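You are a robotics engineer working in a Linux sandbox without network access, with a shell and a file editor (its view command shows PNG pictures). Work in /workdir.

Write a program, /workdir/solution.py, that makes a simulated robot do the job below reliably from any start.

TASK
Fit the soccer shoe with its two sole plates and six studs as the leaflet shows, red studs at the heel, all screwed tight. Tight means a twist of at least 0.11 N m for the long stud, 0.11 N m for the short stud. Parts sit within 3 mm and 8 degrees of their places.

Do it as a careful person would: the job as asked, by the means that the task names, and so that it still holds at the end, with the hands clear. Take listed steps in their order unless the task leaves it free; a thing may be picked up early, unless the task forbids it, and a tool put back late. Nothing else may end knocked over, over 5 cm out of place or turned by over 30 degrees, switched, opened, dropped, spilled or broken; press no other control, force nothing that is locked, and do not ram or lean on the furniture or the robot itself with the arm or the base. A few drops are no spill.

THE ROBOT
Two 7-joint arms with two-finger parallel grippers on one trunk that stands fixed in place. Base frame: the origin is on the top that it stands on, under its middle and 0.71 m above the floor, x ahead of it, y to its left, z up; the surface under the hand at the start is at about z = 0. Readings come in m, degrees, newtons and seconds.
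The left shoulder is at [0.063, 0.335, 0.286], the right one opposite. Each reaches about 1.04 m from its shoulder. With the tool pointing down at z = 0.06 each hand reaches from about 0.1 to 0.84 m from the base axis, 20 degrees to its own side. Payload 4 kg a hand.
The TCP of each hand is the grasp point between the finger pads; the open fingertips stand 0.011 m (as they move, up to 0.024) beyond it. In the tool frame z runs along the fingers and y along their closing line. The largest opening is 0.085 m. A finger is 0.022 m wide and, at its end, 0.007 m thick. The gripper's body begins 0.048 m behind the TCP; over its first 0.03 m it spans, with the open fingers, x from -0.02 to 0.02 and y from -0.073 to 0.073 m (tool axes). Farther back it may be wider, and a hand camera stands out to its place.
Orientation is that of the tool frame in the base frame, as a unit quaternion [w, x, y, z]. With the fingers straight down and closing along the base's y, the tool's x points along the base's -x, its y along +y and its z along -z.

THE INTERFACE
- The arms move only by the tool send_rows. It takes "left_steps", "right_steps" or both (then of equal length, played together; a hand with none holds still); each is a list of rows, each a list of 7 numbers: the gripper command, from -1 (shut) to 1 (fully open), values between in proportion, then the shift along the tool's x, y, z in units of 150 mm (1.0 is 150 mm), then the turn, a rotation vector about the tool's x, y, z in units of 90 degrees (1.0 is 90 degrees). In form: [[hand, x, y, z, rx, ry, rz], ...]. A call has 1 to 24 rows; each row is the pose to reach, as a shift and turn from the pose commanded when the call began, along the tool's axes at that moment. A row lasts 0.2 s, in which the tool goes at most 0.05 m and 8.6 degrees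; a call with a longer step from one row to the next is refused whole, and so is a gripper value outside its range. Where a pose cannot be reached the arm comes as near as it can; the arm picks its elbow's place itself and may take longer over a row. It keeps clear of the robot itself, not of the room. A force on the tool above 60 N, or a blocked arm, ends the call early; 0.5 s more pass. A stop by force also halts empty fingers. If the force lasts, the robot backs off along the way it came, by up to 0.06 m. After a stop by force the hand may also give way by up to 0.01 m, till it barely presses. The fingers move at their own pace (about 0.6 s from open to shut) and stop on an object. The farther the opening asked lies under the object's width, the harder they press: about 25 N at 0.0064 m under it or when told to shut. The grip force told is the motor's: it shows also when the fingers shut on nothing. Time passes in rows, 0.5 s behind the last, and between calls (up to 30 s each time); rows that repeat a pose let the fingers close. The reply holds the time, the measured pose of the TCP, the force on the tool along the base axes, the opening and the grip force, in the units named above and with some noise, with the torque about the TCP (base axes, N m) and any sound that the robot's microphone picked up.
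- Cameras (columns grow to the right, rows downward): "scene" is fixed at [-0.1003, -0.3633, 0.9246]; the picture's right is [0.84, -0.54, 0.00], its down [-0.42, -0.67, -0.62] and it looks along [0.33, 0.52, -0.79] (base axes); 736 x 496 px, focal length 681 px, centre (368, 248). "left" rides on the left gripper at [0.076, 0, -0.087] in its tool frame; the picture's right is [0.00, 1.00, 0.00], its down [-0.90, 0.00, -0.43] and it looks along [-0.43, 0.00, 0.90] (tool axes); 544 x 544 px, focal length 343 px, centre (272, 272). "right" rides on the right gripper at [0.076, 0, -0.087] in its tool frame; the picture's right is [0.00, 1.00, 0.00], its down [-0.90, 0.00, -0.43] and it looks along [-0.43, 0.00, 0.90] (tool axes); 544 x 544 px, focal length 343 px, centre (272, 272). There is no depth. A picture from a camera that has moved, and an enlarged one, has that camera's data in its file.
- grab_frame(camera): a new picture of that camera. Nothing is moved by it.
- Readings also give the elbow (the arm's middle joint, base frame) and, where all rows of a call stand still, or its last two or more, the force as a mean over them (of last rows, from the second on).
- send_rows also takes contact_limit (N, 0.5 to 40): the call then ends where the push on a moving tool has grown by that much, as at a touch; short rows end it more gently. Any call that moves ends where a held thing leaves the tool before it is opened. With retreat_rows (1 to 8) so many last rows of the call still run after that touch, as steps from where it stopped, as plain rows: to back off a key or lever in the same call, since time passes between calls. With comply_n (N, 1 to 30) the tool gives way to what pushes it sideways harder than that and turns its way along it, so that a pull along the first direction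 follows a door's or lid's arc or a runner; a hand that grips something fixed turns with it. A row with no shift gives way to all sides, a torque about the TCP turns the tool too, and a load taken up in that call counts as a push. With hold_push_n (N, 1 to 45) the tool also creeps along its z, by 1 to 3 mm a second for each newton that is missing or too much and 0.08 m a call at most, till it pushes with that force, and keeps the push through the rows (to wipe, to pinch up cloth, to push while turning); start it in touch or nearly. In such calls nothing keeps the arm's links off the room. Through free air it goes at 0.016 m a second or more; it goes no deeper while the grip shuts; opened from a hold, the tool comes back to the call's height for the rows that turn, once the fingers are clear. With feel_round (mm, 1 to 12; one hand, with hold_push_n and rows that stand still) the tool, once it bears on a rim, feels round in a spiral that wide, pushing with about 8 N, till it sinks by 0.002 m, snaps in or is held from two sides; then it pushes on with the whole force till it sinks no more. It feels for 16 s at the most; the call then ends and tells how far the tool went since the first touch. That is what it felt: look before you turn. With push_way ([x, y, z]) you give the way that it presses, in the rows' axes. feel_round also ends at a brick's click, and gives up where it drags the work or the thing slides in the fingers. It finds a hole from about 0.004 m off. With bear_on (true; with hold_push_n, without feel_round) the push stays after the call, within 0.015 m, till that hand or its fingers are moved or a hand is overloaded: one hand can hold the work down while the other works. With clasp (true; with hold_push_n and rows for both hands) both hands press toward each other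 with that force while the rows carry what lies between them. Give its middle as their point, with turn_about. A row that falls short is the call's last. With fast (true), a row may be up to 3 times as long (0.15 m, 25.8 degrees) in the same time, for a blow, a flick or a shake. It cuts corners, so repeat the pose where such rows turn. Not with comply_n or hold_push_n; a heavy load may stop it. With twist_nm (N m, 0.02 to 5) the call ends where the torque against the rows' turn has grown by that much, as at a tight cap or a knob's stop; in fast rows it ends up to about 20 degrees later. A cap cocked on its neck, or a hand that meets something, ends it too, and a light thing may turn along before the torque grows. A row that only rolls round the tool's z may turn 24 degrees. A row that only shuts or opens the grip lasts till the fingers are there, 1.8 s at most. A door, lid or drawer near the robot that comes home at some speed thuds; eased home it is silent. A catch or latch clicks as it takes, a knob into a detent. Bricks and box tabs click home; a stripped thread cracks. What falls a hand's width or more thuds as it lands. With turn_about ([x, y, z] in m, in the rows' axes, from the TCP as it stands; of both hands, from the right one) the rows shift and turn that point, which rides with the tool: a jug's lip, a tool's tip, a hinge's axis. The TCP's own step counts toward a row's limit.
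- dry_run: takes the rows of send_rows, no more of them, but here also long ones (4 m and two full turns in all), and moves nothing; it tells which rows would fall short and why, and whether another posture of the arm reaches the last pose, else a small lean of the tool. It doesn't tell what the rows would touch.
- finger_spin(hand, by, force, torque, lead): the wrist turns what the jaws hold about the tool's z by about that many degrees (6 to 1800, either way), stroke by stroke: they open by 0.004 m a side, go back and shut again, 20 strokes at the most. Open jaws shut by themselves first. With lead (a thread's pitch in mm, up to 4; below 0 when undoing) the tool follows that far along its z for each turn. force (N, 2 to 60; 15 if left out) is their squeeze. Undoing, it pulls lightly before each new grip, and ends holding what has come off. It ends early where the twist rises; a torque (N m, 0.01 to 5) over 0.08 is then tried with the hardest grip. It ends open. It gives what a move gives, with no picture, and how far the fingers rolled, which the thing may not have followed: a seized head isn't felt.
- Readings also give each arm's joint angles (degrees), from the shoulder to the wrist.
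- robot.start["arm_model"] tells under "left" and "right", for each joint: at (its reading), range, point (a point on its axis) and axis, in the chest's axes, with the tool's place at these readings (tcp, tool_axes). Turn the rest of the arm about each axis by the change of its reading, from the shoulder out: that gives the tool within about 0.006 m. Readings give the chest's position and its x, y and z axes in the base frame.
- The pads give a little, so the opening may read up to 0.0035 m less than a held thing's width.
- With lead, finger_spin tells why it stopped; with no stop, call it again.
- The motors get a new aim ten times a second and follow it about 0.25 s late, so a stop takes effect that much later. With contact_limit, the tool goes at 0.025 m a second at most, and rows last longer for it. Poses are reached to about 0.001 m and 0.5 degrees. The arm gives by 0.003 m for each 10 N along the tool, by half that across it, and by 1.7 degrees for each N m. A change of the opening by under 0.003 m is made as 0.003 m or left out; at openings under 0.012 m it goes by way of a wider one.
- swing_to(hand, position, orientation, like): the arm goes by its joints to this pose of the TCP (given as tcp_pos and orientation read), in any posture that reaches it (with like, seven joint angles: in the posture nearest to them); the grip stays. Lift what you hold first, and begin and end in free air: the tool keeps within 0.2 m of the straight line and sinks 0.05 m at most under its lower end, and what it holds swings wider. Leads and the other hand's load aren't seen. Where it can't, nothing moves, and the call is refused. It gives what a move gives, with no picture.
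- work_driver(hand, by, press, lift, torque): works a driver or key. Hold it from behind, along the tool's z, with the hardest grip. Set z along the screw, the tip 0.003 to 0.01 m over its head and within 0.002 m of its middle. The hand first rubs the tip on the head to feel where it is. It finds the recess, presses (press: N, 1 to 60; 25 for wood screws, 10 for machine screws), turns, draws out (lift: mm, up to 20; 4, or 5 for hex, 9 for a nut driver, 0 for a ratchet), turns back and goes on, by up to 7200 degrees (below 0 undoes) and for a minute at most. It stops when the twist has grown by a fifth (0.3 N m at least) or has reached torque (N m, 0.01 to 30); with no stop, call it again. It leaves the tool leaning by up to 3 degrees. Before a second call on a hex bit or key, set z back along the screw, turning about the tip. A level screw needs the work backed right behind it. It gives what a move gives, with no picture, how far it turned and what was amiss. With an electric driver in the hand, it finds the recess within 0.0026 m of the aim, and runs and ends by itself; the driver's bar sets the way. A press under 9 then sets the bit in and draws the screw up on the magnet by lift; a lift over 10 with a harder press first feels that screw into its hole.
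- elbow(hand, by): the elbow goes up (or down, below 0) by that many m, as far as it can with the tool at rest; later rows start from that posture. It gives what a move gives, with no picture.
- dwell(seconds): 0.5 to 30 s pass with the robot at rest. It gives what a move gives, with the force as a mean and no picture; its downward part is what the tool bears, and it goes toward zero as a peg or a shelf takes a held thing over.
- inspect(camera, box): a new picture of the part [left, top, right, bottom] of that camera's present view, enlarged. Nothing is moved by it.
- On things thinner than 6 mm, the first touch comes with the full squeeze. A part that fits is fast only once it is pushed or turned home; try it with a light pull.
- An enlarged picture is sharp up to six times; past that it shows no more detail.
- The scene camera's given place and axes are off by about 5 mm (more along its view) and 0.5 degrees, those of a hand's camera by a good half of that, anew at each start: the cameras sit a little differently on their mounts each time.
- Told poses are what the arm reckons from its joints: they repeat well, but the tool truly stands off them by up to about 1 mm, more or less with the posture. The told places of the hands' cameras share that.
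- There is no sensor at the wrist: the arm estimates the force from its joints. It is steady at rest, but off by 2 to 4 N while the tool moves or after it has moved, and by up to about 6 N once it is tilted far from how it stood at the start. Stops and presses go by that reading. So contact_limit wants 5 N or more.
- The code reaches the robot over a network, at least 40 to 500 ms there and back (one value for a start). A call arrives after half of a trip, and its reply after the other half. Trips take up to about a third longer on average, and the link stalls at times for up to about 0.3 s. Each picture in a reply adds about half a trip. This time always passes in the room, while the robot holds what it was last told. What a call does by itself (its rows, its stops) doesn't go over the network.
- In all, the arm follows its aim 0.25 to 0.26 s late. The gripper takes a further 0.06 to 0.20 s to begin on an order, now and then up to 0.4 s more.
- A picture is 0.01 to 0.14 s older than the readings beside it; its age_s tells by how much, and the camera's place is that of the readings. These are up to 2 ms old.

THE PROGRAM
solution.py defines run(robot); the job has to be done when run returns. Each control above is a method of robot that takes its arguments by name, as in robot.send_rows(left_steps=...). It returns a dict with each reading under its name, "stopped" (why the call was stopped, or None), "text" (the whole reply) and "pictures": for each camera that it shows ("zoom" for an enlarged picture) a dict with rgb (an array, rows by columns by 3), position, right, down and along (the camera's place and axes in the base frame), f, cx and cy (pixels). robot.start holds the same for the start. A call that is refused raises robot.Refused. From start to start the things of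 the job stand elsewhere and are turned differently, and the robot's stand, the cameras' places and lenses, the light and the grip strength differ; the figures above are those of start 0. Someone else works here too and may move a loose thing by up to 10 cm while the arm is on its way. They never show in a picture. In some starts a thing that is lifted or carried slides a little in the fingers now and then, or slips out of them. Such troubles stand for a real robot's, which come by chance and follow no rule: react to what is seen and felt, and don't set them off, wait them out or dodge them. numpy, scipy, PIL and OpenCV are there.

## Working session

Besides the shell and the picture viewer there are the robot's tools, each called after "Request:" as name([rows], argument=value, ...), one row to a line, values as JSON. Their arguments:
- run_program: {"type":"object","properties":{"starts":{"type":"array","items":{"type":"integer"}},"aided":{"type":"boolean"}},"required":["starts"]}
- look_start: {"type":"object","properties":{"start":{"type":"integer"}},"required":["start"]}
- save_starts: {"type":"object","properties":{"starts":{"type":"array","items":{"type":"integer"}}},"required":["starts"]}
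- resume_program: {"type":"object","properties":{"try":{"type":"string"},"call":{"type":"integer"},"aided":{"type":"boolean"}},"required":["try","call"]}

Start 0 reads:
clock: 0.0
left_tcp_pos: [0.3223, 0.1936, 0.4118]
left_orientation: [0.001, 0.0, 1.0, -0.002]
left_ft_force: [0.0, 0.0, 0.0]
left_wrist_torque: [0.0, 0.0, 0.0]
left_gripper_width: 0.0853
left_gripper_force: 0.0
left_joint angles: [29.2, -2.7, 1.9, 89.9, 0.0, 92.6, 152.7]
left_elbow: [0.0461, 0.344, 0.7059]
right_tcp_pos: [0.3736, -0.0448, 0.3169]
right_orientation: [0.0, 0.0, 1.0, 0.0]
right_ft_force: [0.0, 0.0, 0.0]
right_wrist_torque: [0.0, 0.0, 0.0]
right_gripper_width: 0.0853
right_gripper_force: 0.0
right_joint angles: [35.8, 16.4, -8.5, 85.4, 2.4, 78.3, 135.5]
right_elbow: [0.1589, -0.2652, 0.69]
chest position: [-0.0, -0.0, 0.2859]
chest axes: [[1.0, -0.0002, 0.0], [0.0002, 1.0, 0.0], [0.0, 0.0, 1.0]]
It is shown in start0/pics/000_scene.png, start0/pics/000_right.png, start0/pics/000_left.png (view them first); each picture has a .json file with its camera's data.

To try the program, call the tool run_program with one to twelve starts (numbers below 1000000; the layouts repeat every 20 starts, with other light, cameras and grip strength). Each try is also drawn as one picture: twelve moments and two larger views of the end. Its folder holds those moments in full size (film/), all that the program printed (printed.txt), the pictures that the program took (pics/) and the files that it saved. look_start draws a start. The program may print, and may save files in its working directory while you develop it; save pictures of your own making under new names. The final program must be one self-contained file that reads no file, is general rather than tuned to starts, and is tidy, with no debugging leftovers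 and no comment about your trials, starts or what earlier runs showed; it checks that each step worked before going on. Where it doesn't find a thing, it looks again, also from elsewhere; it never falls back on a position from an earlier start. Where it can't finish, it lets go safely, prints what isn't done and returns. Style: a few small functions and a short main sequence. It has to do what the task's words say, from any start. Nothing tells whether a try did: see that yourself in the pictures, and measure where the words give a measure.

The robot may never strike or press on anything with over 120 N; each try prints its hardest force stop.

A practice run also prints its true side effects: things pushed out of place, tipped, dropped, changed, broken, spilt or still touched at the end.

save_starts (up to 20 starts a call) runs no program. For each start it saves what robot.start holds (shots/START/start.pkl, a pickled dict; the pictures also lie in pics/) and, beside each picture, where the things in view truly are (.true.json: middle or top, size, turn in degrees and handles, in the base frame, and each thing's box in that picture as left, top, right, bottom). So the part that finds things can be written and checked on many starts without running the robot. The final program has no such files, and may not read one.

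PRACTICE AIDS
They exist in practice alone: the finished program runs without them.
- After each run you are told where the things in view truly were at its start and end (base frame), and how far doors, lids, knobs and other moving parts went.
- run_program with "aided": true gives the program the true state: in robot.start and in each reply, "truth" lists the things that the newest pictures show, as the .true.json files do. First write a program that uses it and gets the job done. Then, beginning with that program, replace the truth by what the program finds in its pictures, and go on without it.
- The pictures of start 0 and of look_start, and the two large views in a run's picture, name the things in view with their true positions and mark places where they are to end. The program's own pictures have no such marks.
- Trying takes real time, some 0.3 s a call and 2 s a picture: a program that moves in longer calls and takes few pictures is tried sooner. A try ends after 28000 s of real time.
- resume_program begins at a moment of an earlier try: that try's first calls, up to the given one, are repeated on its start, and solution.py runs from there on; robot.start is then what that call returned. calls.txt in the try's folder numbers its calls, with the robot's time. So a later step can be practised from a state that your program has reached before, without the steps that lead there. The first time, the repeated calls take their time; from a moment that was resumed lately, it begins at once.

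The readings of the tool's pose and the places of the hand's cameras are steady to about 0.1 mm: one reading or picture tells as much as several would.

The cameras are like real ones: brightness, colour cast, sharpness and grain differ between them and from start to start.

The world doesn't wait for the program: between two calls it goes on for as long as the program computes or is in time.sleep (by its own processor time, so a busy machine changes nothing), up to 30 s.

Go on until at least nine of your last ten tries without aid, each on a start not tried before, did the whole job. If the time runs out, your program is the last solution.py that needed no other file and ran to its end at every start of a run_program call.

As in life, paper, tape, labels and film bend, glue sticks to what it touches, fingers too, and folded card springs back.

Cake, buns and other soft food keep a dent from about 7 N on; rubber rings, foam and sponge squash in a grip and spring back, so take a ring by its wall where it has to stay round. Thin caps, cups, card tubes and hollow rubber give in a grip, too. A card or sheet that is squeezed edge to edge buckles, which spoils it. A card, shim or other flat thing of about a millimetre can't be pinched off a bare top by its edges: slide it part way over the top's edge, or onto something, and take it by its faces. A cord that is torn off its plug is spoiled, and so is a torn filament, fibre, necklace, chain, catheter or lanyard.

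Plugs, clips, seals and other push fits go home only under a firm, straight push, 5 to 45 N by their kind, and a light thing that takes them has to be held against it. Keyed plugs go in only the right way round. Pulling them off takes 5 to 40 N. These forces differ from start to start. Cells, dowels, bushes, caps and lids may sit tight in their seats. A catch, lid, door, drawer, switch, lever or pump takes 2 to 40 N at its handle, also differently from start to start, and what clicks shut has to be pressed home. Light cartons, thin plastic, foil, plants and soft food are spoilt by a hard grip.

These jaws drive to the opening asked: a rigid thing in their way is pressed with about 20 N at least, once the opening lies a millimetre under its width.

```bash
cd /workdir; ls -laR . | head -50; cat start0/pics/*.json; nproc; free -g
```

```text
.:
total 16
drwxr-xr-x  4 agent agent 4096 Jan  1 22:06 .
drwxr-xr-x 22 root  root  4096 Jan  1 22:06 ..
drwxr-xr-x  2 agent agent 4096 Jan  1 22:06 pics
drwxr-xr-x  3 agent agent 4096 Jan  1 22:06 start0

./pics:
total 8
drwxr-xr-x 2 agent agent 4096 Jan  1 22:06 .
drwxr-xr-x 4 agent agent 4096 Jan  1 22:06 ..

./start0:
total 12
drwxr-xr-x 3 agent agent 4096 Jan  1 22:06 .
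drwxr-xr-x 4 agent agent 4096 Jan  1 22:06 ..
drwxr-xr-x 2 agent agent 4096 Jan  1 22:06 pics

./start0/pics:
total 1432
drwxr-xr-x 2 agent agent   4096 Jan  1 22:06 .
drwxr-xr-x 3 agent agent   4096 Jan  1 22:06 ..
-rw-r--r-- 1 agent agent    196 Jan  1  1970 000_left.json
-rw-r--r-- 1 agent agent 436151 Jan  1  1970 000_left.png
-rw-r--r-- 1 agent agent    195 Jan  1  1970 000_right.json
-rw-r--r-- 1 agent agent 417660 Jan  1  1970 000_right.png
-rw-r--r-- 1 agent agent    198 Jan  1  1970 000_scene.json
-rw-r--r-- 1 agent agent 587054 Jan  1  1970 000_scene.png
{"position": [0.2458, 0.1932, 0.4987], "right": [-0.0007, 1.0, -0.0025], "down": [0.9019, 0.0017, 0.4318], "along": [0.4318, -0.002, -0.9019], "f": 342.9, "cx": 272.0, "cy": 272.0, "age_s": 0.036}{"position": [0.2973, -0.0448, 0.4038], "right": [0.0004, 1.0, 0.0004], "down": [0.9027, -0.0005, 0.4303], "along": [0.4303, 0.0002, -0.9027], "f": 342.9, "cx": 272.0, "cy": 272.0, "age_s": 0.05}{"position": [-0.1003, -0.3633, 0.9246], "right": [0.8443, -0.5358, 0.0], "down": [-0.422, -0.665, -0.6162], "along": [0.3302, 0.5203, -0.7876], "f": 681.4, "cx": 368.0, "cy": 248.0, "age_s": 0.097}2
               total        used        free      shared  buff/cache   available
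Mem:               3           0           3           0           0           3
Swap:              0           0           0
```

View /workdir/start0/pics/000_scene.png

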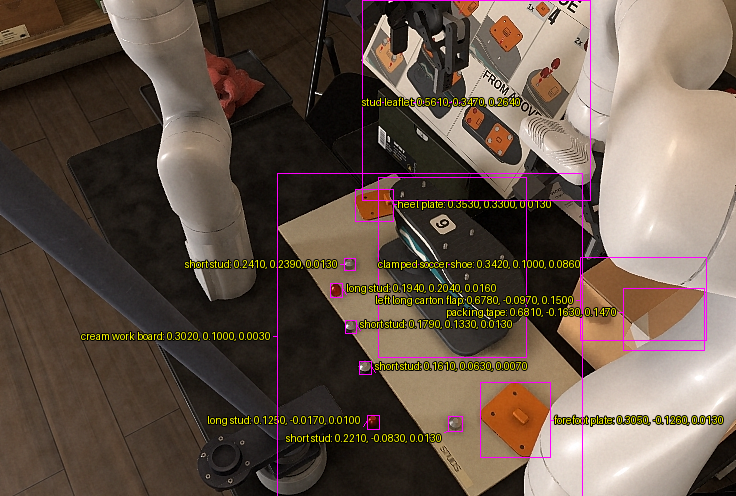

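View /workdir/start0/pics/000_right.png

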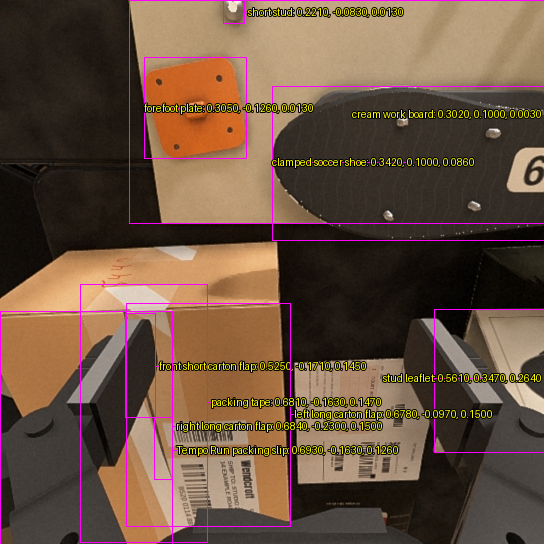

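View /workdir/start0/pics/000_left.png

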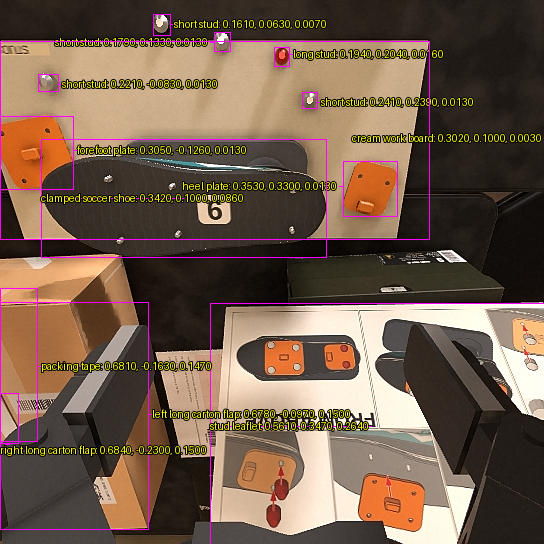

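Request:
save_starts(starts=[0,1,2,3,4,5,6,7,8,9,10,11,12,13,14,15,16,17,18,19])

```text
shots/0: start.pkl, pics/000_scene.true.json, pics/000_right.true.json, pics/000_left.true.json
shots/1: start.pkl, pics/000_scene.true.json, pics/000_right.true.json, pics/000_left.true.json
shots/2: start.pkl, pics/000_scene.true.json, pics/000_right.true.json, pics/000_left.true.json
shots/3: start.pkl, pics/000_scene.true.json, pics/000_right.true.json, pics/000_left.true.json
shots/4: start.pkl, pics/000_scene.true.json, pics/000_right.true.json, pics/000_left.true.json
shots/5: start.pkl, pics/000_scene.true.json, pics/000_right.true.json, pics/000_left.true.json
shots/6: start.pkl, pics/000_scene.true.json, pics/000_right.true.json, pics/000_left.true.json
shots/7: start.pkl, pics/000_scene.true.json, pics/000_right.true.json, pics/000_left.true.json
shots/8: start.pkl, pics/000_scene.true.json, pics/000_right.true.json, pics/000_left.true.json
shots/9: start.pkl, pics/000_scene.true.json, pics/000_right.true.json, pics/000_left.true.json
shots/10: start.pkl, pics/000_scene.true.json, pics/000_right.true.json, pics/000_left.true.json
shots/11: start.pkl, pics/000_scene.true.json, pics/000_right.true.json, pics/000_left.true.json
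shots/12: start.pkl, pics/000_scene.true.json, pics/000_right.true.json, pics/000_left.true.json
shots/13: start.pkl, pics/000_scene.true.json, pics/000_right.true.json, pics/000_left.true.json
shots/14: start.pkl, pics/000_scene.true.json, pics/000_right.true.json, pics/000_left.true.json
shots/15: start.pkl, pics/000_scene.true.json, pics/000_right.true.json, pics/000_left.true.json
shots/16: start.pkl, pics/000_scene.true.json, pics/000_right.true.json, pics/000_left.true.json
shots/17: start.pkl, pics/000_scene.true.json, pics/000_right.true.json, pics/000_left.true.json
shots/18: start.pkl, pics/000_scene.true.json, pics/000_right.true.json, pics/000_left.true.json
shots/19: start.pkl, pics/000_scene.true.json, pics/000_right.true.json, pics/000_left.true.json
```

```bash
cd /workdir; ls shots/0/pics; cat shots/0/pics/000_scene.true.json; echo; python -c "
import pickle
s=pickle.load(open('shots/0/start.pkl','rb'))
for k,v in s.items():
    if k=='pictures':
        for c,p in v.items(): print(c,{a:(b if a!='rgb' else b.shape) for a,b in p.items()})
    else: print(k,':',v)
"; python -c "import cv2,scipy,numpy,sys;print(cv2.__version__,scipy.__version__,numpy.__version__,sys.version)"; pip list 2>/dev/null
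```

```text
000_left.json
000_left.png
000_left.true.json
000_right.json
000_right.png
000_right.true.json
000_scene.json
000_scene.png
000_scene.true.json
{"time_s": 0.0, "things": [{"name": "heel plate", "centre": [0.353, 0.33, 0.013], "size": [0.07, 0.062, 0.014], "yaw": -14.0, "tilt": 0, "foot_top_z": [0.006, 0.02], "box": [355, 189, 393, 221]}, {"name": "clamped soccer shoe", "centre": [0.342, 0.1, 0.086], "size": [0.295, 0.11, 0.16], "yaw": -90.0, "tilt": 0, "foot_top_z": [0.006, 0.166], "box": [378, 177, 526, 357]}, {"name": "forefoot plate", "centre": [0.305, -0.126, 0.013], "size": [0.092, 0.084, 0.014], "yaw": -81.0, "tilt": 0, "foot_top_z": [0.006, 0.02], "box": [480, 382, 550, 457]}, {"name": "long stud", "centre": [0.194, 0.204, 0.016], "size": [0.018, 0.018, 0.019], "yaw": -115.0, "tilt": 0, "foot_top_z": [0.006, 0.025], "box": [330, 283, 342, 297]}, {"name": "long stud", "centre": [0.125, -0.017, 0.01], "size": [0.018, 0.018, 0.019], "yaw": 16.0, "tilt": 0, "foot_top_z": [0.0, 0.019], "box": [367, 415, 379, 429]}, {"name": "short stud", "centre": [0.241, 0.239, 0.013], "size": [0.018, 0.018, 0.014], "yaw": 10.0, "tilt": 0, "foot_top_z": [0.006, 0.02], "box": [344, 258, 355, 270]}, {"name": "short stud", "centre": [0.179, 0.133, 0.013], "size": [0.018, 0.018, 0.014], "yaw": -53.0, "tilt": 0, "foot_top_z": [0.006, 0.02], "box": [345, 320, 356, 333]}, {"name": "short stud", "centre": [0.161, 0.063, 0.007], "size": [0.018, 0.018, 0.014], "yaw": 4.0, "tilt": 0, "foot_top_z": [0.0, 0.014], "box": [359, 361, 371, 374]}, {"name": "short stud", "centre": [0.221, -0.083, 0.013], "size": [0.018, 0.018, 0.014], "yaw": -177.0, "tilt": 0, "foot_top_z": [0.006, 0.02], "box": [448, 416, 462, 431]}, {"name": "front short carton flap", "centre": [0.525, -0.171, 0.145], "handles":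 [[0.587, -0.168, 0.145]], "moves": "turns", "axis": [0.05, -1.0, 0.0], "pivot": [0.461, -0.174, 0.145], "now": -0.0, "shut_open": [0.0, 160.0]}, {"name": "stud leaflet", "centre": [0.561, 0.347, 0.264], "size": [0.42, 0.193, 0.265], "yaw": -89.0, "tilt": 0, "foot_top_z": [0.131, 0.396], "box": [362, 0, 590, 200]}, {"name": "left long carton flap", "centre": [0.678, -0.097, 0.15], "handles": [[0.463, -0.168, 0.15]], "moves": "turns", "axis": [-1.0, -0.05, 0.0], "pivot": [0.675, -0.034, 0.15], "now": 0.0, "shut_open": [0.0, 160.0], "box": [580, 257, 706, 340]}, {"name": "cream work board", "centre": [0.302, 0.1, 0.003], "size": [0.56, 0.25, 0.006], "yaw": -90.0, "tilt": 0, "foot_top_z": [0.0, 0.006], "box": [277, 173, 582, 496]}, {"name": "packing tape", "centre": [0.681, -0.163, 0.147], "corners": [[0.905, -0.189, 0.152], [0.901, -0.117, 0.106], [0.457, -0.138, 0.152], [0.461, -0.21, 0.106]], "top_z": 0.152, "own_corners": [[0.457, -0.138, 0.106], [0.461, -0.21, 0.106], [0.905, -0.189, 0.106], [0.901, -0.117, 0.106]], "lies_open": 0.9, "box": [623, 288, 704, 350]}, {"name": "Tempo Run packing slip", "centre": [0.693, -0.163, 0.126], "corners": [[0.835, -0.267, 0.127], [0.83, -0.051, 0.127], [0.551, -0.059, 0.126], [0.556, -0.274, 0.126]], "top_z": 0.127, "own_corners": [[0.556, -0.274, 0.126], [0.835, -0.267, 0.127], [0.83, -0.051, 0.127], [0.551, -0.059, 0.126]], "lies_open": 1.0}, {"name": "right long carton flap", "centre": [0.684, -0.23, 0.15], "handles": [[0.464, -0.18, 0.15]], "moves": "turns", "axis": [1.0, 0.05, 0.0], "pivot": [0.687, -0.293, 0.15], "now": 0.0, "shut_open": [0.0, 160.0]}]}
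stopped : None
text : clock: 0.0
left_tcp_pos: [0.3223, 0.1936, 0.4118]
left_orientation: [0.001, 0.0, 1.0, -0.002]
left_ft_force: [0.0, 0.0, 0.0]
left_wrist_torque: [0.0, 0.0, 0.0]
left_gripper_width: 0.0853
left_gripper_force: 0.0
left_joint angles: [29.2, -2.7, 1.9, 89.9, 0.0, 92.6, 152.7]
left_elbow: [0.0461, 0.344, 0.7059]
right_tcp_pos: [0.3736, -0.0448, 0.3169]
right_orientation: [0.0, 0.0, 1.0, 0.0]
right_ft_force: [0.0, 0.0, 0.0]
right_wrist_torque: [0.0, 0.0, 0.0]
right_gripper_width: 0.0853
right_gripper_force: 0.0
right_joint angles: [35.8, 16.4, -8.5, 85.4, 2.4, 78.3, 135.5]
right_elbow: [0.1589, -0.2652, 0.69]
chest position: [-0.0, -0.0, 0.2859]
chest axes: [[1.0, -0.0002, 0.0], [0.0002, 1.0, 0.0], [0.0, 0.0, 1.0]]
clock : 0.0
left_tcp_pos : [0.3223, 0.1936, 0.4118]
left_orientation : [0.001, 0.0, 1.0, -0.002]
left_ft_force : [0.0, 0.0, 0.0]
left_wrist_torque : [0.0, 0.0, 0.0]
left_gripper_width : 0.0853
left_gripper_force : 0.0
left_joint angles : [29.2, -2.7, 1.9, 89.9, 0.0, 92.6, 152.7]
left_elbow : [0.0461, 0.344, 0.7059]
right_tcp_pos : [0.3736, -0.0448, 0.3169]
right_orientation : [0.0, 0.0, 1.0, 0.0]
right_ft_force : [0.0, 0.0, 0.0]
right_wrist_torque : [0.0, 0.0, 0.0]
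right_gripper_width : 0.0853
right_gripper_force : 0.0
right_joint angles : [35.8, 16.4, -8.5, 85.4, 2.4, 78.3, 135.5]
right_elbow : [0.1589, -0.2652, 0.69]
chest position : [-0.0, -0.0, 0.2859]
chest axes : [[1.0, -0.0002, 0.0], [0.0002, 1.0, 0.0], [0.0, 0.0, 1.0]]
scene {'position': array([-0.1003, -0.3633,  0.9246]), 'right': array([ 0.8443, -0.5358,  0.    ]), 'down': array([-0.422 , -0.665 , -0.6162]), 'along': array([ 0.3302,  0.5203, -0.7876]), 'f': 681.4, 'cx': 368.0, 'cy': 248.0, 'age_s': 0.097, 'rgb': (496, 736, 3)}
right {'position': array([ 0.2973, -0.0448,  0.4038]), 'right': array([4.e-04, 1.e+00, 4.e-04]), 'down': array([ 9.027e-01, -5.000e-04,  4.303e-01]), 'along': array([ 4.303e-01,  2.000e-04, -9.027e-01]), 'f': 342.9, 'cx': 272.0, 'cy': 272.0, 'age_s': 0.05, 'rgb': (544, 544, 3)}
left {'position': array([0.2458, 0.1932, 0.4987]), 'right': array([-7.0e-04,  1.0e+00, -2.5e-03]), 'down': array([0.9019, 0.0017, 0.4318]), 'along': array([ 0.4318, -0.002 , -0.9019]), 'f': 342.9, 'cx': 272.0, 'cy': 272.0, 'age_s': 0.036, 'rgb': (544, 544, 3)}
arm_model : {'left': {'at': [29.18, -2.66, 1.95, 89.88, 0.0, 92.6, 152.71], 'range': [[-175.0, 175.0], [-126.0, 126.0], [-175.0, 175.0], [2.0, 145.0], [-175.0, 175.0], [-117.0, 117.0], [-175.0, 175.0]], 'point': [[0.06, 0.33, -0.1283], [0.0626, 0.3347, 0.0], [0.0572, 0.345, 0.2102], [0.0458, 0.3441, 0.4204], [0.228, 0.2432, 0.4305], [0.322, 0.1946, 0.4356], [0.3222, 0.194, 0.2681]], 'axis': [[0.0, 0.0, -1.0], [0.4876, 0.8731, 0.0], [-0.0405, 0.0226, 0.9989], [0.4577, 0.8891, -0.0016], [0.8881, -0.4571, 0.0484], [0.4577, 0.8891, -0.0015], [0.002, -0.0027, -1.0]], 'slides': [False, False, False, False, False, False, False], 'tcp': [0.3225, 0.1936, 0.1261], 'tool_axes': [[-1.0, -0.0008, -0.002], [-0.0008, 1.0, -0.0027], [0.002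, -0.0027, -1.0]]}, 'right': {'at': [35.85, 16.38, -8.5, 85.44, 2.43, 78.34, 135.49], 'range': [[-175.0, 175.0], [-126.0, 126.0], [-175.0, 175.0], [2.0, 145.0], [-175.0, 175.0], [-117.0, 117.0], [-175.0, 175.0]], 'point': [[0.06, -0.33, -0.1283], [0.0631, -0.3344, 0.0], [0.115, -0.3048, 0.2019], [0.1586, -0.2655, 0.404], [0.2998, -0.1178, 0.3622], [0.3737, -0.0449, 0.3408], [0.3736, -0.0448, 0.1734]], 'axis': [[0.0, 0.0, 1.0], [-0.5857, 0.8106, 0.0], [-0.2285, -0.1651, -0.9594], [-0.6941, 0.7186, 0.0417], [-0.6986, -0.6865, 0.2017], [-0.7009, 0.7133, 0.0001], [-0.0002, -0.0003, 1.0]], 'slides': [False, False, False, False, False, False, False], 'tcp': [0.3736, -0.0447, 0.0313], 'tool_axes': [[-1.0, 0.0002, -0.0002], [0.0002, 1.0, 0.0003], [0.0002, 0.0003, -1.0]]}}
4.12.0 1.16.1 2.3.5 3.13.15 (main, Aug  5 2026, 12:25:43) [GCC 15.3.0]
```

```bash
cd /workdir; mkdir -p w; cat > w/lib.py <<'E'
import pickle, json, numpy as np, cv2, glob
def load(i): return pickle.load(open(f'/workdir/shots/{i}/start.pkl','rb'))
def truth(i):
    out={}
    for c in ['scene','left','right']:
        for t in json.load(open(f'/workdir/shots/{i}/pics/000_{c}.true.json'))['things']:
            out[(t['name'],tuple(t['centre']))]=t
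    return list(out.values())
def save(n,rgb): cv2.imwrite(n,np.ascontiguousarray(rgb[...,::-1]))
E
cd w; python -c "
from lib import *
for i in range(20):
    s=load(i);print('---',i,s['left_tcp_pos'],s['right_tcp_pos'],s['pictures']['scene']['position'],s['chest position'],s['pictures']['left']['f'],s['pictures']['right']['f'])
    for t in sorted(truth(i),key=lambda t:t['name']):
        if 'size' in t: print('  ',t['name'],t['centre'],t['size'],t['yaw'],t['tilt'],t['foot_top_z'])
for k in range(5):
    ims=[load(i)['pictures']['scene']['rgb'] for i in range(4*k,4*k+4)]
    save(f'sc{k}.png',np.vstack([np.hstack(ims[:2]),np.hstack(ims[2:])]))
"
```

```text
--- 0 [0.3223, 0.1936, 0.4118] [0.3736, -0.0448, 0.3169] [-0.1003 -0.3633  0.9246] [-0.0, -0.0, 0.2859] 342.9 342.9
   clamped soccer shoe [0.342, 0.1, 0.086] [0.295, 0.11, 0.16] -90.0 0 [0.006, 0.166]
   cream work board [0.302, 0.1, 0.003] [0.56, 0.25, 0.006] -90.0 0 [0.0, 0.006]
   forefoot plate [0.305, -0.126, 0.013] [0.092, 0.084, 0.014] -81.0 0 [0.006, 0.02]
   heel plate [0.353, 0.33, 0.013] [0.07, 0.062, 0.014] -14.0 0 [0.006, 0.02]
   long stud [0.194, 0.204, 0.016] [0.018, 0.018, 0.019] -115.0 0 [0.006, 0.025]
   long stud [0.125, -0.017, 0.01] [0.018, 0.018, 0.019] 16.0 0 [0.0, 0.019]
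   short stud [0.241, 0.239, 0.013] [0.018, 0.018, 0.014] 10.0 0 [0.006, 0.02]
   short stud [0.179, 0.133, 0.013] [0.018, 0.018, 0.014] -53.0 0 [0.006, 0.02]
   short stud [0.161, 0.063, 0.007] [0.018, 0.018, 0.014] 4.0 0 [0.0, 0.014]
   short stud [0.221, -0.083, 0.013] [0.018, 0.018, 0.014] -177.0 0 [0.006, 0.02]
   stud leaflet [0.561, 0.347, 0.264] [0.42, 0.193, 0.265] -89.0 0 [0.131, 0.396]
--- 1 [0.4404, 0.4462, 0.3378] [0.4534, -0.077, 0.3171] [-0.2089 -0.2879  0.91  ] [0.0001, -0.0, 0.2858] 342.9 342.9
   clamped soccer shoe [0.342, 0.1, 0.086] [0.295, 0.11, 0.16] -90.0 0 [0.006, 0.166]
   forefoot plate [0.337, -0.112, 0.013] [0.092, 0.084, 0.014] -90.0 0 [0.006, 0.02]
   heel plate [0.382, 0.327, 0.013] [0.07, 0.062, 0.014] -170.0 0 [0.006, 0.02]
   long stud [0.16, 0.215, 0.008] [0.018, 0.018, 0.019] 96.0 90 [-0.003, 0.02]
   long stud [0.141, 0.038, 0.01] [0.018, 0.018, 0.019] 123.0 0 [0.0, 0.019]
   short stud [0.184, 0.286, 0.013] [0.018, 0.018, 0.014] -134.0 0 [0.006, 0.02]
   short stud [0.17, 0.157, 0.01] [0.018, 0.018, 0.014] 98.0 27 [-0.001, 0.021]
   short stud [0.232, 0.07, 0.013] [0.018, 0.018, 0.014] -90.0 0 [0.006, 0.02]
   short stud [0.178, -0.04, 0.013] [0.018, 0.018, 0.014] -128.0 0 [0.006, 0.02]
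   stud leaflet [0.59, 0.361, 0.264] [0.42, 0.193, 0.265] -94.0 0 [0.131, 0.396]
--- 2 [0.3634, 0.0975, 0.3704] [0.3096, -0.2138, 0.3992] [-0.2831 -0.3315  0.878 ] [0.0001, 0.0002, 0.2858] 342.9 342.9
   clamped soccer shoe [0.342, 0.0, 0.086] [0.295, 0.11, 0.16] -90.0 0 [0.006, 0.166]
   cream work board [0.302, 0.0, 0.003] [0.56, 0.25, 0.006] -90.0 0 [0.0, 0.006]
   forefoot plate [0.311, -0.222, 0.013] [0.092, 0.084, 0.014] 176.0 0 [0.006, 0.02]
   heel plate [0.337, 0.215, 0.013] [0.07, 0.062, 0.014] -90.0 0 [0.006, 0.02]
   long stud [0.163, 0.132, 0.01] [0.018, 0.018, 0.019] -146.0 0 [0.0, 0.019]
   long stud [0.156, -0.153, 0.008] [0.018, 0.018, 0.019] -77.0 90 [-0.003, 0.02]
   short stud [0.19, 0.189, 0.013] [0.018, 0.018, 0.014] -19.0 0 [0.006, 0.02]
   short stud [0.232, 0.03, 0.013] [0.018, 0.018, 0.014] -90.0 0 [0.006, 0.02]
   short stud [0.183, -0.033, 0.013] [0.018, 0.018, 0.014] -156.0 0 [0.006, 0.02]
   short stud [0.216, -0.089, 0.013] [0.018, 0.018, 0.014] 116.0 0 [0.006, 0.02]
   stud leaflet [0.585, 0.258, 0.264] [0.42, 0.193, 0.265] -95.0 0 [0.131, 0.396]
--- 3 [0.4547, 0.0724, 0.4258] [0.3699, -0.2738, 0.3441] [-0.4472 -0.7562  0.9434] [-0.0002, 0.0002, 0.2858] 342.9 342.9
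   clamped soccer shoe [0.342, -0.05, 0.086] [0.295, 0.11, 0.16] -90.0 0 [0.006, 0.166]
   forefoot plate [0.337, -0.262, 0.013] [0.092, 0.084, 0.014] -90.0 0 [0.006, 0.02]
   heel plate [0.355, 0.159, 0.013] [0.07, 0.062, 0.014] -7.0 0 [0.006, 0.02]
   long stud [0.226, 0.077, 0.016] [0.018, 0.018, 0.019] -61.0 0 [0.006, 0.025]
   long stud [0.186, -0.108, 0.016] [0.018, 0.018, 0.019] -114.0 0 [0.006, 0.025]
   short stud [0.22, 0.121, 0.013] [0.018, 0.018, 0.014] 93.0 0 [0.006, 0.02]
   short stud [0.227, -0.001, 0.013] [0.018, 0.018, 0.014] 8.0 0 [0.006, 0.02]
   short stud [0.183, -0.046, 0.013] [0.018, 0.018, 0.014] -153.0 0 [0.006, 0.02]
   short stud [0.113, -0.096, 0.007] [0.018, 0.018, 0.014] 136.0 0 [0.0, 0.014]
   stud leaflet [0.566, 0.202, 0.264] [0.42, 0.193, 0.265] -91.0 0 [0.131, 0.396]
--- 4 [0.4674, 0.3802, 0.3809] [0.3733, -0.0487, 0.3428] [-0.2528 -0.2851  0.9155] [0.0, -0.0001, 0.2859] 342.9 342.9
   clamped soccer shoe [0.342, 0.1, 0.086] [0.295, 0.11, 0.16] -90.0 0 [0.006, 0.166]
   cream work board [0.302, 0.1, 0.003] [0.56, 0.25, 0.006] -90.0 0 [0.0, 0.006]
   forefoot plate [0.336, -0.138, 0.013] [0.092, 0.084, 0.014] 40.0 0 [0.006, 0.02]
   heel plate [0.384, 0.328, 0.013] [0.07, 0.062, 0.014] -9.0 0 [0.006, 0.02]
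   long stud [0.244, 0.164, 0.016] [0.018, 0.018, 0.019] 25.0 0 [0.006, 0.025]
   long stud [0.141, -0.033, 0.01] [0.018, 0.018, 0.019] -156.0 0 [0.0, 0.019]
   shoe box [0.647, 0.358, 0.064] [0.256, 0.344, 0.128] -89.0 0 [0.0, 0.128]
   short stud [0.239, 0.276, 0.013] [0.018, 0.018, 0.014] 85.0 0 [0.006, 0.02]
   short stud [0.213, 0.118, 0.013] [0.018, 0.018, 0.014] -70.0 0 [0.006, 0.02]
   short stud [0.166, 0.064, 0.007] [0.018, 0.018, 0.014] 150.0 0 [0.0, 0.014]
   short stud [0.232, -0.05, 0.013] [0.018, 0.018, 0.014] -90.0 0 [0.006, 0.02]
   stud leaflet [0.582, 0.355, 0.264] [0.42, 0.193, 0.265] -91.0 0 [0.131, 0.396]
--- 5 [0.3654, 0.0893, 0.3404] [0.3448, -0.1507, 0.4448] [-0.4218 -0.4138  0.7341] [-0.0001, 0.0001, 0.2858] 342.9 342.9
   clamped soccer shoe [0.342, 0.0, 0.086] [0.295, 0.11, 0.16] -90.0 0 [0.006, 0.166]
   cream work board [0.302, 0.0, 0.003] [0.56, 0.25, 0.006] -90.0 0 [0.0, 0.006]
   forefoot plate [0.337, -0.212, 0.013] [0.092, 0.084, 0.014] -90.0 0 [0.006, 0.02]
   heel plate [0.356, 0.236, 0.013] [0.07, 0.062, 0.014] -4.0 0 [0.006, 0.02]
   long stud [0.232, 0.09, 0.016] [0.018, 0.018, 0.019] -90.0 0 [0.006, 0.025]
   long stud [0.111, -0.057, 0.01] [0.018, 0.018, 0.019] 1.0 0 [0.0, 0.019]
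   short stud [0.198, 0.117, 0.013] [0.018, 0.018, 0.014] 150.0 0 [0.006, 0.02]
   short stud [0.151, 0.077, 0.007] [0.018, 0.018, 0.014] 62.0 180 [0.0, 0.014]
   short stud [0.178, -0.023, 0.013] [0.018, 0.018, 0.014] -14.0 0 [0.006, 0.02]
   short stud [0.16, -0.189, 0.007] [0.018, 0.018, 0.014] 37.0 0 [0.0, 0.014]
   stud leaflet [0.605, 0.257, 0.264] [0.42, 0.193, 0.265] -96.0 0 [0.131, 0.396]
--- 6 [0.4597, 0.0171, 0.3769] [0.3987, -0.4374, 0.3541] [-0.5429 -0.7286  0.3773] [-0.0, 0.0001, 0.2857] 342.9 342.9
   clamped soccer shoe [0.292, -0.05, 0.086] [0.295, 0.11, 0.16] -90.0 0 [0.006, 0.166]
   forefoot plate [0.259, -0.292, 0.013] [0.092, 0.084, 0.014] -91.0 0 [0.006, 0.02]
   heel plate [0.32, 0.189, 0.013] [0.07, 0.062, 0.014] -77.0 0 [0.006, 0.02]
   long stud [0.158, 0.027, 0.016] [0.018, 0.018, 0.019] -63.0 0 [0.006, 0.025]
   long stud [0.054, -0.114, 0.01] [0.018, 0.018, 0.019] -114.0 0 [0.0, 0.019]
   shipping carton [0.631, -0.313, 0.074] [0.264, 0.444, 0.148] -87.0 0 [0.0, 0.148]
   short stud [0.178, 0.142, 0.013] [0.018, 0.018, 0.014] -149.0 0 [0.006, 0.02]
   short stud [0.192, -0.03, 0.013] [0.018, 0.018, 0.014] -90.0 0 [0.006, 0.02]
   short stud [0.154, -0.073, 0.013] [0.018, 0.018, 0.014] 149.0 0 [0.006, 0.02]
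   stud leaflet [0.573, 0.205, 0.264] [0.42, 0.193, 0.265] -95.0 0 [0.131, 0.396]
--- 7 [0.2879, 0.2421, 0.4336] [0.4552, -0.0671, 0.414] [-0.3379 -0.4161  0.7391] [0.0, 0.0001, 0.2859] 342.9 342.9
   clamped soccer shoe [0.323, 0.1, 0.086] [0.295, 0.11, 0.16] -94.0 0 [0.006, 0.166]
   forefoot plate [0.337, -0.112, 0.013] [0.092, 0.084, 0.014] -90.0 0 [0.006, 0.02]
   heel plate [0.337, 0.315, 0.013] [0.07, 0.062, 0.014] -90.0 0 [0.006, 0.02]
   long stud [0.161, 0.231, 0.01] [0.018, 0.018, 0.019] 174.0 0 [0.0, 0.019]
   shipping carton [0.681, -0.163, 0.074] [0.264, 0.444, 0.148] -87.0 0 [0.0, 0.148]
   short stud [0.186, 0.278, 0.013] [0.018, 0.018, 0.014] -150.0 0 [0.006, 0.02]
   short stud [0.185, 0.173, 0.013] [0.018, 0.018, 0.014] -43.0 0 [0.006, 0.02]
   short stud [0.128, 0.007, 0.007] [0.018, 0.018, 0.014] -86.0 0 [0.0, 0.014]
   short stud [0.159, -0.073, 0.007] [0.018, 0.018, 0.014] 96.0 0 [0.0, 0.014]
   stud leaflet [0.559, 0.351, 0.264] [0.42, 0.193, 0.265] -90.0 0 [0.131, 0.396]
--- 8 [0.3588, 0.112, 0.4246] [0.4207, -0.1855, 0.3787] [0.1593 0.8002 0.7446] [-0.0001, -0.0, 0.2857] 342.9 342.9
   clamped soccer shoe [0.342, 0.0, 0.086] [0.295, 0.11, 0.16] -90.0 0 [0.006, 0.166]
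   forefoot plate [0.337, -0.212, 0.013] [0.092, 0.084, 0.014] -90.0 0 [0.006, 0.02]
   heel plate [0.382, 0.232, 0.013] [0.07, 0.062, 0.014] 110.0 0 [0.006, 0.02]
   long stud [0.247, 0.077, 0.016] [0.018, 0.018, 0.019] 76.0 0 [0.006, 0.025]
   long stud [0.154, -0.017, 0.008] [0.018, 0.018, 0.019] 85.0 112 [-0.007, 0.022]
   shipping carton [0.681, -0.263, 0.074] [0.264, 0.444, 0.148] -87.0 0 [0.0, 0.148]
   short stud [0.21, 0.142, 0.013] [0.018, 0.018, 0.014] -78.0 0 [0.006, 0.02]
   short stud [0.195, 0.02, 0.013] [0.018, 0.018, 0.014] 124.0 0 [0.006, 0.02]
   short stud [0.23, -0.067, 0.013] [0.018, 0.018, 0.014] 22.0 0 [0.006, 0.02]
   short stud [0.202, -0.182, 0.013] [0.018, 0.018, 0.014] 140.0 0 [0.006, 0.02]
   stud leaflet [0.591, 0.247, 0.264] [0.42, 0.193, 0.265] -90.0 0 [0.131, 0.396]
--- 9 [0.4229, 0.1811, 0.3478] [0.3638, -0.0963, 0.3601] [-0.2676 -0.3882  0.7891] [-0.0, 0.0001, 0.2857] 342.9 342.9
   clamped soccer shoe [0.342, 0.05, 0.086] [0.295, 0.11, 0.16] -90.0 0 [0.006, 0.166]
   cream work board [0.302, 0.05, 0.003] [0.56, 0.25, 0.006] -90.0 0 [0.0, 0.006]
   forefoot plate [0.337, -0.162, 0.013] [0.092, 0.084, 0.014] -90.0 0 [0.006, 0.02]
   heel plate [0.393, 0.255, 0.013] [0.07, 0.062, 0.014] 90.0 0 [0.006, 0.02]
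   long stud [0.212, 0.128, 0.016] [0.018, 0.018, 0.019] 34.0 0 [0.006, 0.025]
   long stud [0.207, -0.031, 0.016] [0.018, 0.018, 0.019] 151.0 0 [0.006, 0.025]
   shoe box [0.624, 0.305, 0.064] [0.256, 0.344, 0.128] -87.0 0 [0.0, 0.128]
   short stud [0.207, 0.224, 0.013] [0.018, 0.018, 0.014] 64.0 0 [0.006, 0.02]
   short stud [0.18, 0.083, 0.013] [0.018, 0.018, 0.014] 110.0 0 [0.006, 0.02]
   short stud [0.178, 0.039, 0.013] [0.018, 0.018, 0.014] 62.0 0 [0.006, 0.02]
   short stud [0.152, -0.1, 0.007] [0.018, 0.018, 0.014] 176.0 0 [0.0, 0.014]
   stud leaflet [0.558, 0.301, 0.264] [0.42, 0.193, 0.265] -90.0 0 [0.131, 0.396]
--- 10 [0.298, 0.2298, 0.4232] [0.3763, -0.0018, 0.4408] [0.1552 1.0397 0.4269] [0.0001, 0.0, 0.286] 342.9 342.9
   clamped soccer shoe [0.345, 0.1, 0.086] [0.295, 0.11, 0.16] -90.0 0 [0.006, 0.166]
   cream work board [0.305, 0.1, 0.003] [0.56, 0.25, 0.006] -90.0 0 [0.0, 0.006]
   forefoot plate [0.338, -0.112, 0.013] [0.092, 0.084, 0.014] -90.0 0 [0.006, 0.02]
   heel plate [0.341, 0.315, 0.013] [0.07, 0.062, 0.014] -90.0 0 [0.006, 0.02]
   long stud [0.162, 0.16, 0.008] [0.018, 0.018, 0.019] 73.0 90 [-0.003, 0.02]
   long stud [0.161, 0.085, 0.01] [0.018, 0.018, 0.019] -77.0 0 [0.0, 0.019]
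   short stud [0.16, 0.234, 0.007] [0.018, 0.018, 0.014] 4.0 0 [0.0, 0.014]
   short stud [0.235, 0.131, 0.013] [0.018, 0.018, 0.014] -90.0 0 [0.006, 0.02]
   short stud [0.2, 0.101, 0.013] [0.018, 0.018, 0.014] 65.0 0 [0.006, 0.02]
   short stud [0.137, -0.04, 0.007] [0.018, 0.018, 0.014] -38.0 0 [0.0, 0.014]
   stud leaflet [0.57, 0.344, 0.264] [0.42, 0.193, 0.265] -91.0 0 [0.131, 0.396]
--- 11 [0.4037, 0.2194, 0.3669] [0.439, -0.1365, 0.351] [-0.2461 -0.2962  0.9152] [0.0001, -0.0002, 0.2858] 342.9 342.9
   clamped soccer shoe [0.357, 0.023, 0.086] [0.295, 0.11, 0.16] 90.0 0 [0.006, 0.166]
   forefoot plate [0.319, -0.189, 0.013] [0.092, 0.084, 0.014] -93.0 0 [0.006, 0.02]
   heel plate [0.343, 0.237, 0.013] [0.07, 0.062, 0.014] -93.0 0 [0.006, 0.02]
   long stud [0.183, 0.14, 0.016] [0.018, 0.018, 0.019] 10.0 0 [0.006, 0.025]
   long stud [0.17, -0.004, 0.016] [0.018, 0.018, 0.019] 118.0 0 [0.006, 0.025]
   short stud [0.186, 0.192, 0.013] [0.018, 0.018, 0.014] 34.0 0 [0.006, 0.02]
   short stud [0.218, 0.086, 0.013] [0.018, 0.018, 0.014] -82.0 0 [0.006, 0.02]
   short stud [0.164, 0.049, 0.01] [0.018, 0.018, 0.014] 62.0 26 [-0.002, 0.022]
   short stud [0.178, -0.113, 0.013] [0.018, 0.018, 0.014] 103.0 0 [0.006, 0.02]
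   stud leaflet [0.597, 0.304, 0.264] [0.42, 0.193, 0.265] -92.0 0 [0.131, 0.396]
--- 12 [0.3502, 0.2976, 0.4005] [0.3728, -0.0498, 0.3175] [-0.1357 -0.4262  0.8479] [0.0, 0.0, 0.2855] 342.9 342.9
   clamped soccer shoe [0.292, 0.1, 0.086] [0.295, 0.11, 0.16] -90.0 0 [0.006, 0.166]
   cream work board [0.252, 0.1, 0.003] [0.56, 0.25, 0.006] -90.0 0 [0.0, 0.006]
   forefoot plate [0.287, -0.112, 0.013] [0.092, 0.084, 0.014] -90.0 0 [0.006, 0.02]
   heel plate [0.272, 0.315, 0.013] [0.07, 0.062, 0.014] 150.0 0 [0.006, 0.02]
   long stud [0.165, 0.205, 0.016] [0.018, 0.018, 0.019] 86.0 0 [0.006, 0.025]
   long stud [0.106, 0.018, 0.008] [0.018, 0.018, 0.019] -94.0 90 [-0.003, 0.02]
   short stud [0.182, 0.25, 0.013] [0.018, 0.018, 0.014] -90.0 0 [0.006, 0.02]
   short stud [0.116, 0.142, 0.007] [0.018, 0.018, 0.014] 101.0 0 [0.0, 0.014]
   short stud [0.157, 0.094, 0.013] [0.018, 0.018, 0.014] -155.0 0 [0.006, 0.02]
   short stud [0.135, -0.035, 0.013] [0.018, 0.018, 0.014] -26.0 0 [0.006, 0.02]
   stud leaflet [0.561, 0.351, 0.264] [0.42, 0.193, 0.265] -94.0 0 [0.131, 0.396]
--- 13 [0.3407, 0.4234, 0.4389] [0.3757, 0.0254, 0.3449] [-0.1602 -0.2156  0.924 ] [0.0, 0.0001, 0.2856] 342.9 342.9
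   clamped soccer shoe [0.342, 0.15, 0.086] [0.295, 0.11, 0.16] -90.0 0 [0.006, 0.166]
   cream work board [0.302, 0.15, 0.003] [0.56, 0.25, 0.006] -90.0 0 [0.0, 0.006]
   forefoot plate [0.337, -0.062, 0.013] [0.092, 0.084, 0.014] -90.0 0 [0.006, 0.02]
   heel plate [0.388, 0.377, 0.013] [0.07, 0.062, 0.014] 111.0 0 [0.006, 0.02]
   long stud [0.245, 0.275, 0.016] [0.018, 0.018, 0.019] 78.0 0 [0.006, 0.025]
   long stud [0.164, 0.05, 0.008] [0.018, 0.018, 0.019] -95.0 90 [-0.003, 0.02]
   short stud [0.181, 0.337, 0.013] [0.018, 0.018, 0.014] -37.0 0 [0.006, 0.02]
   short stud [0.221, 0.221, 0.013] [0.018, 0.018, 0.014] -109.0 0 [0.006, 0.02]
   short stud [0.162, 0.089, 0.007] [0.018, 0.018, 0.014] 84.0 0 [0.0, 0.014]
   short stud [0.193, -0.024, 0.013] [0.018, 0.018, 0.014] -24.0 0 [0.006, 0.02]
   stud leaflet [0.586, 0.399, 0.264] [0.42, 0.193, 0.265] -93.0 0 [0.131, 0.396]
--- 14 [0.375, 0.022, 0.4466] [0.342, -0.3073, 0.3644] [0.0567 0.8771 0.4021] [-0.0001, -0.0001, 0.2857] 342.9 342.9
   clamped soccer shoe [0.342, -0.05, 0.086] [0.295, 0.11, 0.16] -90.0 0 [0.006, 0.166]
   cream work board [0.302, -0.05, 0.003] [0.56, 0.25, 0.006] -90.0 0 [0.0, 0.006]
   forefoot plate [0.337, -0.262, 0.013] [0.092, 0.084, 0.014] -90.0 0 [0.006, 0.02]
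   heel plate [0.405, 0.161, 0.013] [0.07, 0.062, 0.014] 175.0 0 [0.006, 0.02]
   long stud [0.198, 0.052, 0.016] [0.018, 0.018, 0.019] 100.0 0 [0.006, 0.025]
   long stud [0.197, -0.12, 0.016] [0.018, 0.018, 0.019] -88.0 0 [0.006, 0.025]
   short stud [0.193, 0.093, 0.013] [0.018, 0.018, 0.014] -42.0 0 [0.006, 0.02]
   short stud [0.219, 0.007, 0.013] [0.018, 0.018, 0.014] -137.0 0 [0.006, 0.02]
   short stud [0.162, -0.092, 0.007] [0.018, 0.018, 0.014] -96.0 0 [0.0, 0.014]
   short stud [0.184, -0.184, 0.013] [0.018, 0.018, 0.014] 30.0 0 [0.006, 0.02]
   stud leaflet [0.57, 0.205, 0.264] [0.42, 0.193, 0.265] -90.0 0 [0.131, 0.396]
--- 15 [0.3721, 0.055, 0.4475] [0.3649, -0.2792, 0.3609] [-0.1097 -0.5132  0.8425] [-0.0, 0.0002, 0.2856] 342.9 342.9
   clamped soccer shoe [0.292, 0.0, 0.086] [0.295, 0.11, 0.16] -90.0 0 [0.006, 0.166]
   forefoot plate [0.263, -0.237, 0.013] [0.092, 0.084, 0.014] -179.0 0 [0.006, 0.02]
   heel plate [0.296, 0.237, 0.013] [0.07, 0.062, 0.014] -45.0 0 [0.006, 0.02]
   long stud [0.118, 0.068, 0.012] [0.018, 0.018, 0.019] 18.0 26 [-0.001, 0.026]
   long stud [0.192, -0.124, 0.016] [0.018, 0.018, 0.019] 6.0 0 [0.006, 0.025]
   shipping carton [0.631, -0.263, 0.074] [0.264, 0.444, 0.148] -87.0 0 [0.0, 0.148]
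   short stud [0.193, 0.187, 0.013] [0.018, 0.018, 0.014] 96.0 0 [0.006, 0.02]
   short stud [0.186, 0.016, 0.013] [0.018, 0.018, 0.014] 37.0 0 [0.006, 0.02]
   short stud [0.144, -0.055, 0.013] [0.018, 0.018, 0.014] -55.0 0 [0.006, 0.02]
   short stud [0.111, -0.169, 0.007] [0.018, 0.018, 0.014] -102.0 0 [0.0, 0.014]
   stud leaflet [0.544, 0.257, 0.264] [0.42, 0.193, 0.265] -92.0 0 [0.131, 0.396]
--- 16 [0.3679, 0.0784, 0.3519] [0.2989, -0.2288, 0.4469] [-0.1481 -0.6019  0.7784] [0.0001, -0.0001, 0.2857] 342.9 342.9
   clamped soccer shoe [0.292, 0.0, 0.086] [0.295, 0.11, 0.16] -90.0 0 [0.006, 0.166]
   cream work board [0.252, 0.0, 0.003] [0.56, 0.25, 0.006] -90.0 0 [0.0, 0.006]
   forefoot plate [0.27, -0.234, 0.013] [0.092, 0.084, 0.014] -37.0 0 [0.006, 0.02]
   heel plate [0.256, 0.221, 0.013] [0.07, 0.062, 0.014] -154.0 0 [0.006, 0.02]
   long stud [0.112, 0.111, 0.01] [0.018, 0.018, 0.019] 145.0 0 [0.0, 0.019]
   long stud [0.144, -0.062, 0.016] [0.018, 0.018, 0.019] 88.0 0 [0.006, 0.025]
   shoe box [0.623, 0.249, 0.064] [0.256, 0.344, 0.128] -89.0 0 [0.0, 0.128]
   short stud [0.162, 0.134, 0.013] [0.018, 0.018, 0.014] -50.0 0 [0.006, 0.02]
   short stud [0.166, 0.02, 0.013] [0.018, 0.018, 0.014] 5.0 0 [0.006, 0.02]
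   short stud [0.149, -0.021, 0.013] [0.018, 0.018, 0.014] -38.0 0 [0.006, 0.02]
   short stud [0.164, -0.18, 0.013] [0.018, 0.018, 0.014] -126.0 0 [0.006, 0.02]
   stud leaflet [0.558, 0.247, 0.264] [0.42, 0.193, 0.265] -92.0 0 [0.131, 0.396]
--- 17 [0.3504, 0.1385, 0.3989] [0.3351, -0.1718, 0.4021] [-0.1642 -0.3456  0.9306] [-0.0001, -0.0002, 0.2858] 342.9 342.9
   clamped soccer shoe [0.342, 0.0, 0.086] [0.295, 0.11, 0.16] -90.0 0 [0.006, 0.166]
   cream work board [0.302, 0.0, 0.003] [0.56, 0.25, 0.006] -90.0 0 [0.0, 0.006]
   forefoot plate [0.337, -0.212, 0.013] [0.092, 0.084, 0.014] -90.0 0 [0.006, 0.02]
   heel plate [0.361, 0.243, 0.013] [0.07, 0.062, 0.014] -90.0 0 [0.006, 0.02]
   long stud [0.167, 0.096, 0.012] [0.018, 0.018, 0.019] 60.0 23 [-0.001, 0.026]
   long stud [0.232, -0.09, 0.016] [0.018, 0.018, 0.019] -90.0 0 [0.006, 0.025]
   short stud [0.205, 0.203, 0.013] [0.018, 0.018, 0.014] 18.0 0 [0.006, 0.02]
   short stud [0.184, 0.019, 0.013] [0.018, 0.018, 0.014] 172.0 0 [0.006, 0.02]
   short stud [0.178, -0.064, 0.013] [0.018, 0.018, 0.014] -165.0 0 [0.006, 0.02]
   short stud [0.219, -0.126, 0.013] [0.018, 0.018, 0.014] 159.0 0 [0.006, 0.02]
   stud leaflet [0.57, 0.254, 0.264] [0.42, 0.193, 0.265] -95.0 0 [0.131, 0.396]
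--- 18 [0.3418, 0.1569, 0.4232] [0.4232, -0.1805, 0.3539] [-0.228  -0.521   0.7466] [-0.0001, 0.0001, 0.2857] 342.9 342.9
   clamped soccer shoe [0.292, 0.05, 0.086] [0.295, 0.11, 0.16] -90.0 0 [0.006, 0.166]
   forefoot plate [0.269, -0.187, 0.013] [0.092, 0.084, 0.014] -17.0 0 [0.006, 0.02]
   heel plate [0.304, 0.279, 0.013] [0.07, 0.062, 0.014] 57.0 0 [0.006, 0.02]
   long stud [0.144, 0.158, 0.016] [0.018, 0.018, 0.019] 45.0 0 [0.006, 0.025]
   long stud [0.139, -0.038, 0.016] [0.018, 0.018, 0.019] 84.0 0 [0.006, 0.025]
   shipping carton [0.631, -0.213, 0.074] [0.264, 0.444, 0.148] -87.0 0 [0.0, 0.148]
   short stud [0.158, 0.21, 0.013] [0.018, 0.018, 0.014] 115.0 0 [0.006, 0.02]
   short stud [0.179, 0.12, 0.013] [0.018, 0.018, 0.014] -143.0 0 [0.006, 0.02]
   short stud [0.11, 0.008, 0.007] [0.018, 0.018, 0.014] 55.0 0 [0.0, 0.014]
   short stud [0.167, -0.12, 0.013] [0.018, 0.018, 0.014] 163.0 0 [0.006, 0.02]
   stud leaflet [0.517, 0.297, 0.264] [0.42, 0.193, 0.265] -90.0 0 [0.131, 0.396]
--- 19 [0.4142, 0.2004, 0.3682] [0.3618, -0.1026, 0.4443] [-0.2083 -0.512   0.7703] [0.0, 0.0001, 0.2858] 342.9 342.9
   clamped soccer shoe [0.342, 0.05, 0.086] [0.295, 0.11, 0.16] -90.0 0 [0.006, 0.166]
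   cream work board [0.302, 0.05, 0.003] [0.56, 0.25, 0.006] -90.0 0 [0.0, 0.006]
   forefoot plate [0.336, -0.187, 0.013] [0.092, 0.084, 0.014] 124.0 0 [0.006, 0.02]
   heel plate [0.337, 0.265, 0.013] [0.07, 0.062, 0.014] -90.0 0 [0.006, 0.02]
   long stud [0.232, 0.14, 0.016] [0.018, 0.018, 0.019] -90.0 0 [0.006, 0.025]
   long stud [0.181, -0.047, 0.016] [0.018, 0.018, 0.019] -69.0 0 [0.006, 0.025]
   shoe box [0.63, 0.302, 0.064] [0.256, 0.344, 0.128] -91.0 0 [0.0, 0.128]
   short stud [0.195, 0.157, 0.013] [0.018, 0.018, 0.014] 147.0 0 [0.006, 0.02]
   short stud [0.167, 0.12, 0.007] [0.018, 0.018, 0.014] -177.0 0 [0.0, 0.014]
   short stud [0.165, 0.015, 0.008] [0.018, 0.018, 0.014] -85.0 90 [-0.003, 0.02]
   short stud [0.2, -0.104, 0.013] [0.018, 0.018, 0.014] 79.0 0 [0.006, 0.02]
   stud leaflet [0.564, 0.302, 0.264] [0.42, 0.193, 0.265] -93.0 0 [0.131, 0.396]
```

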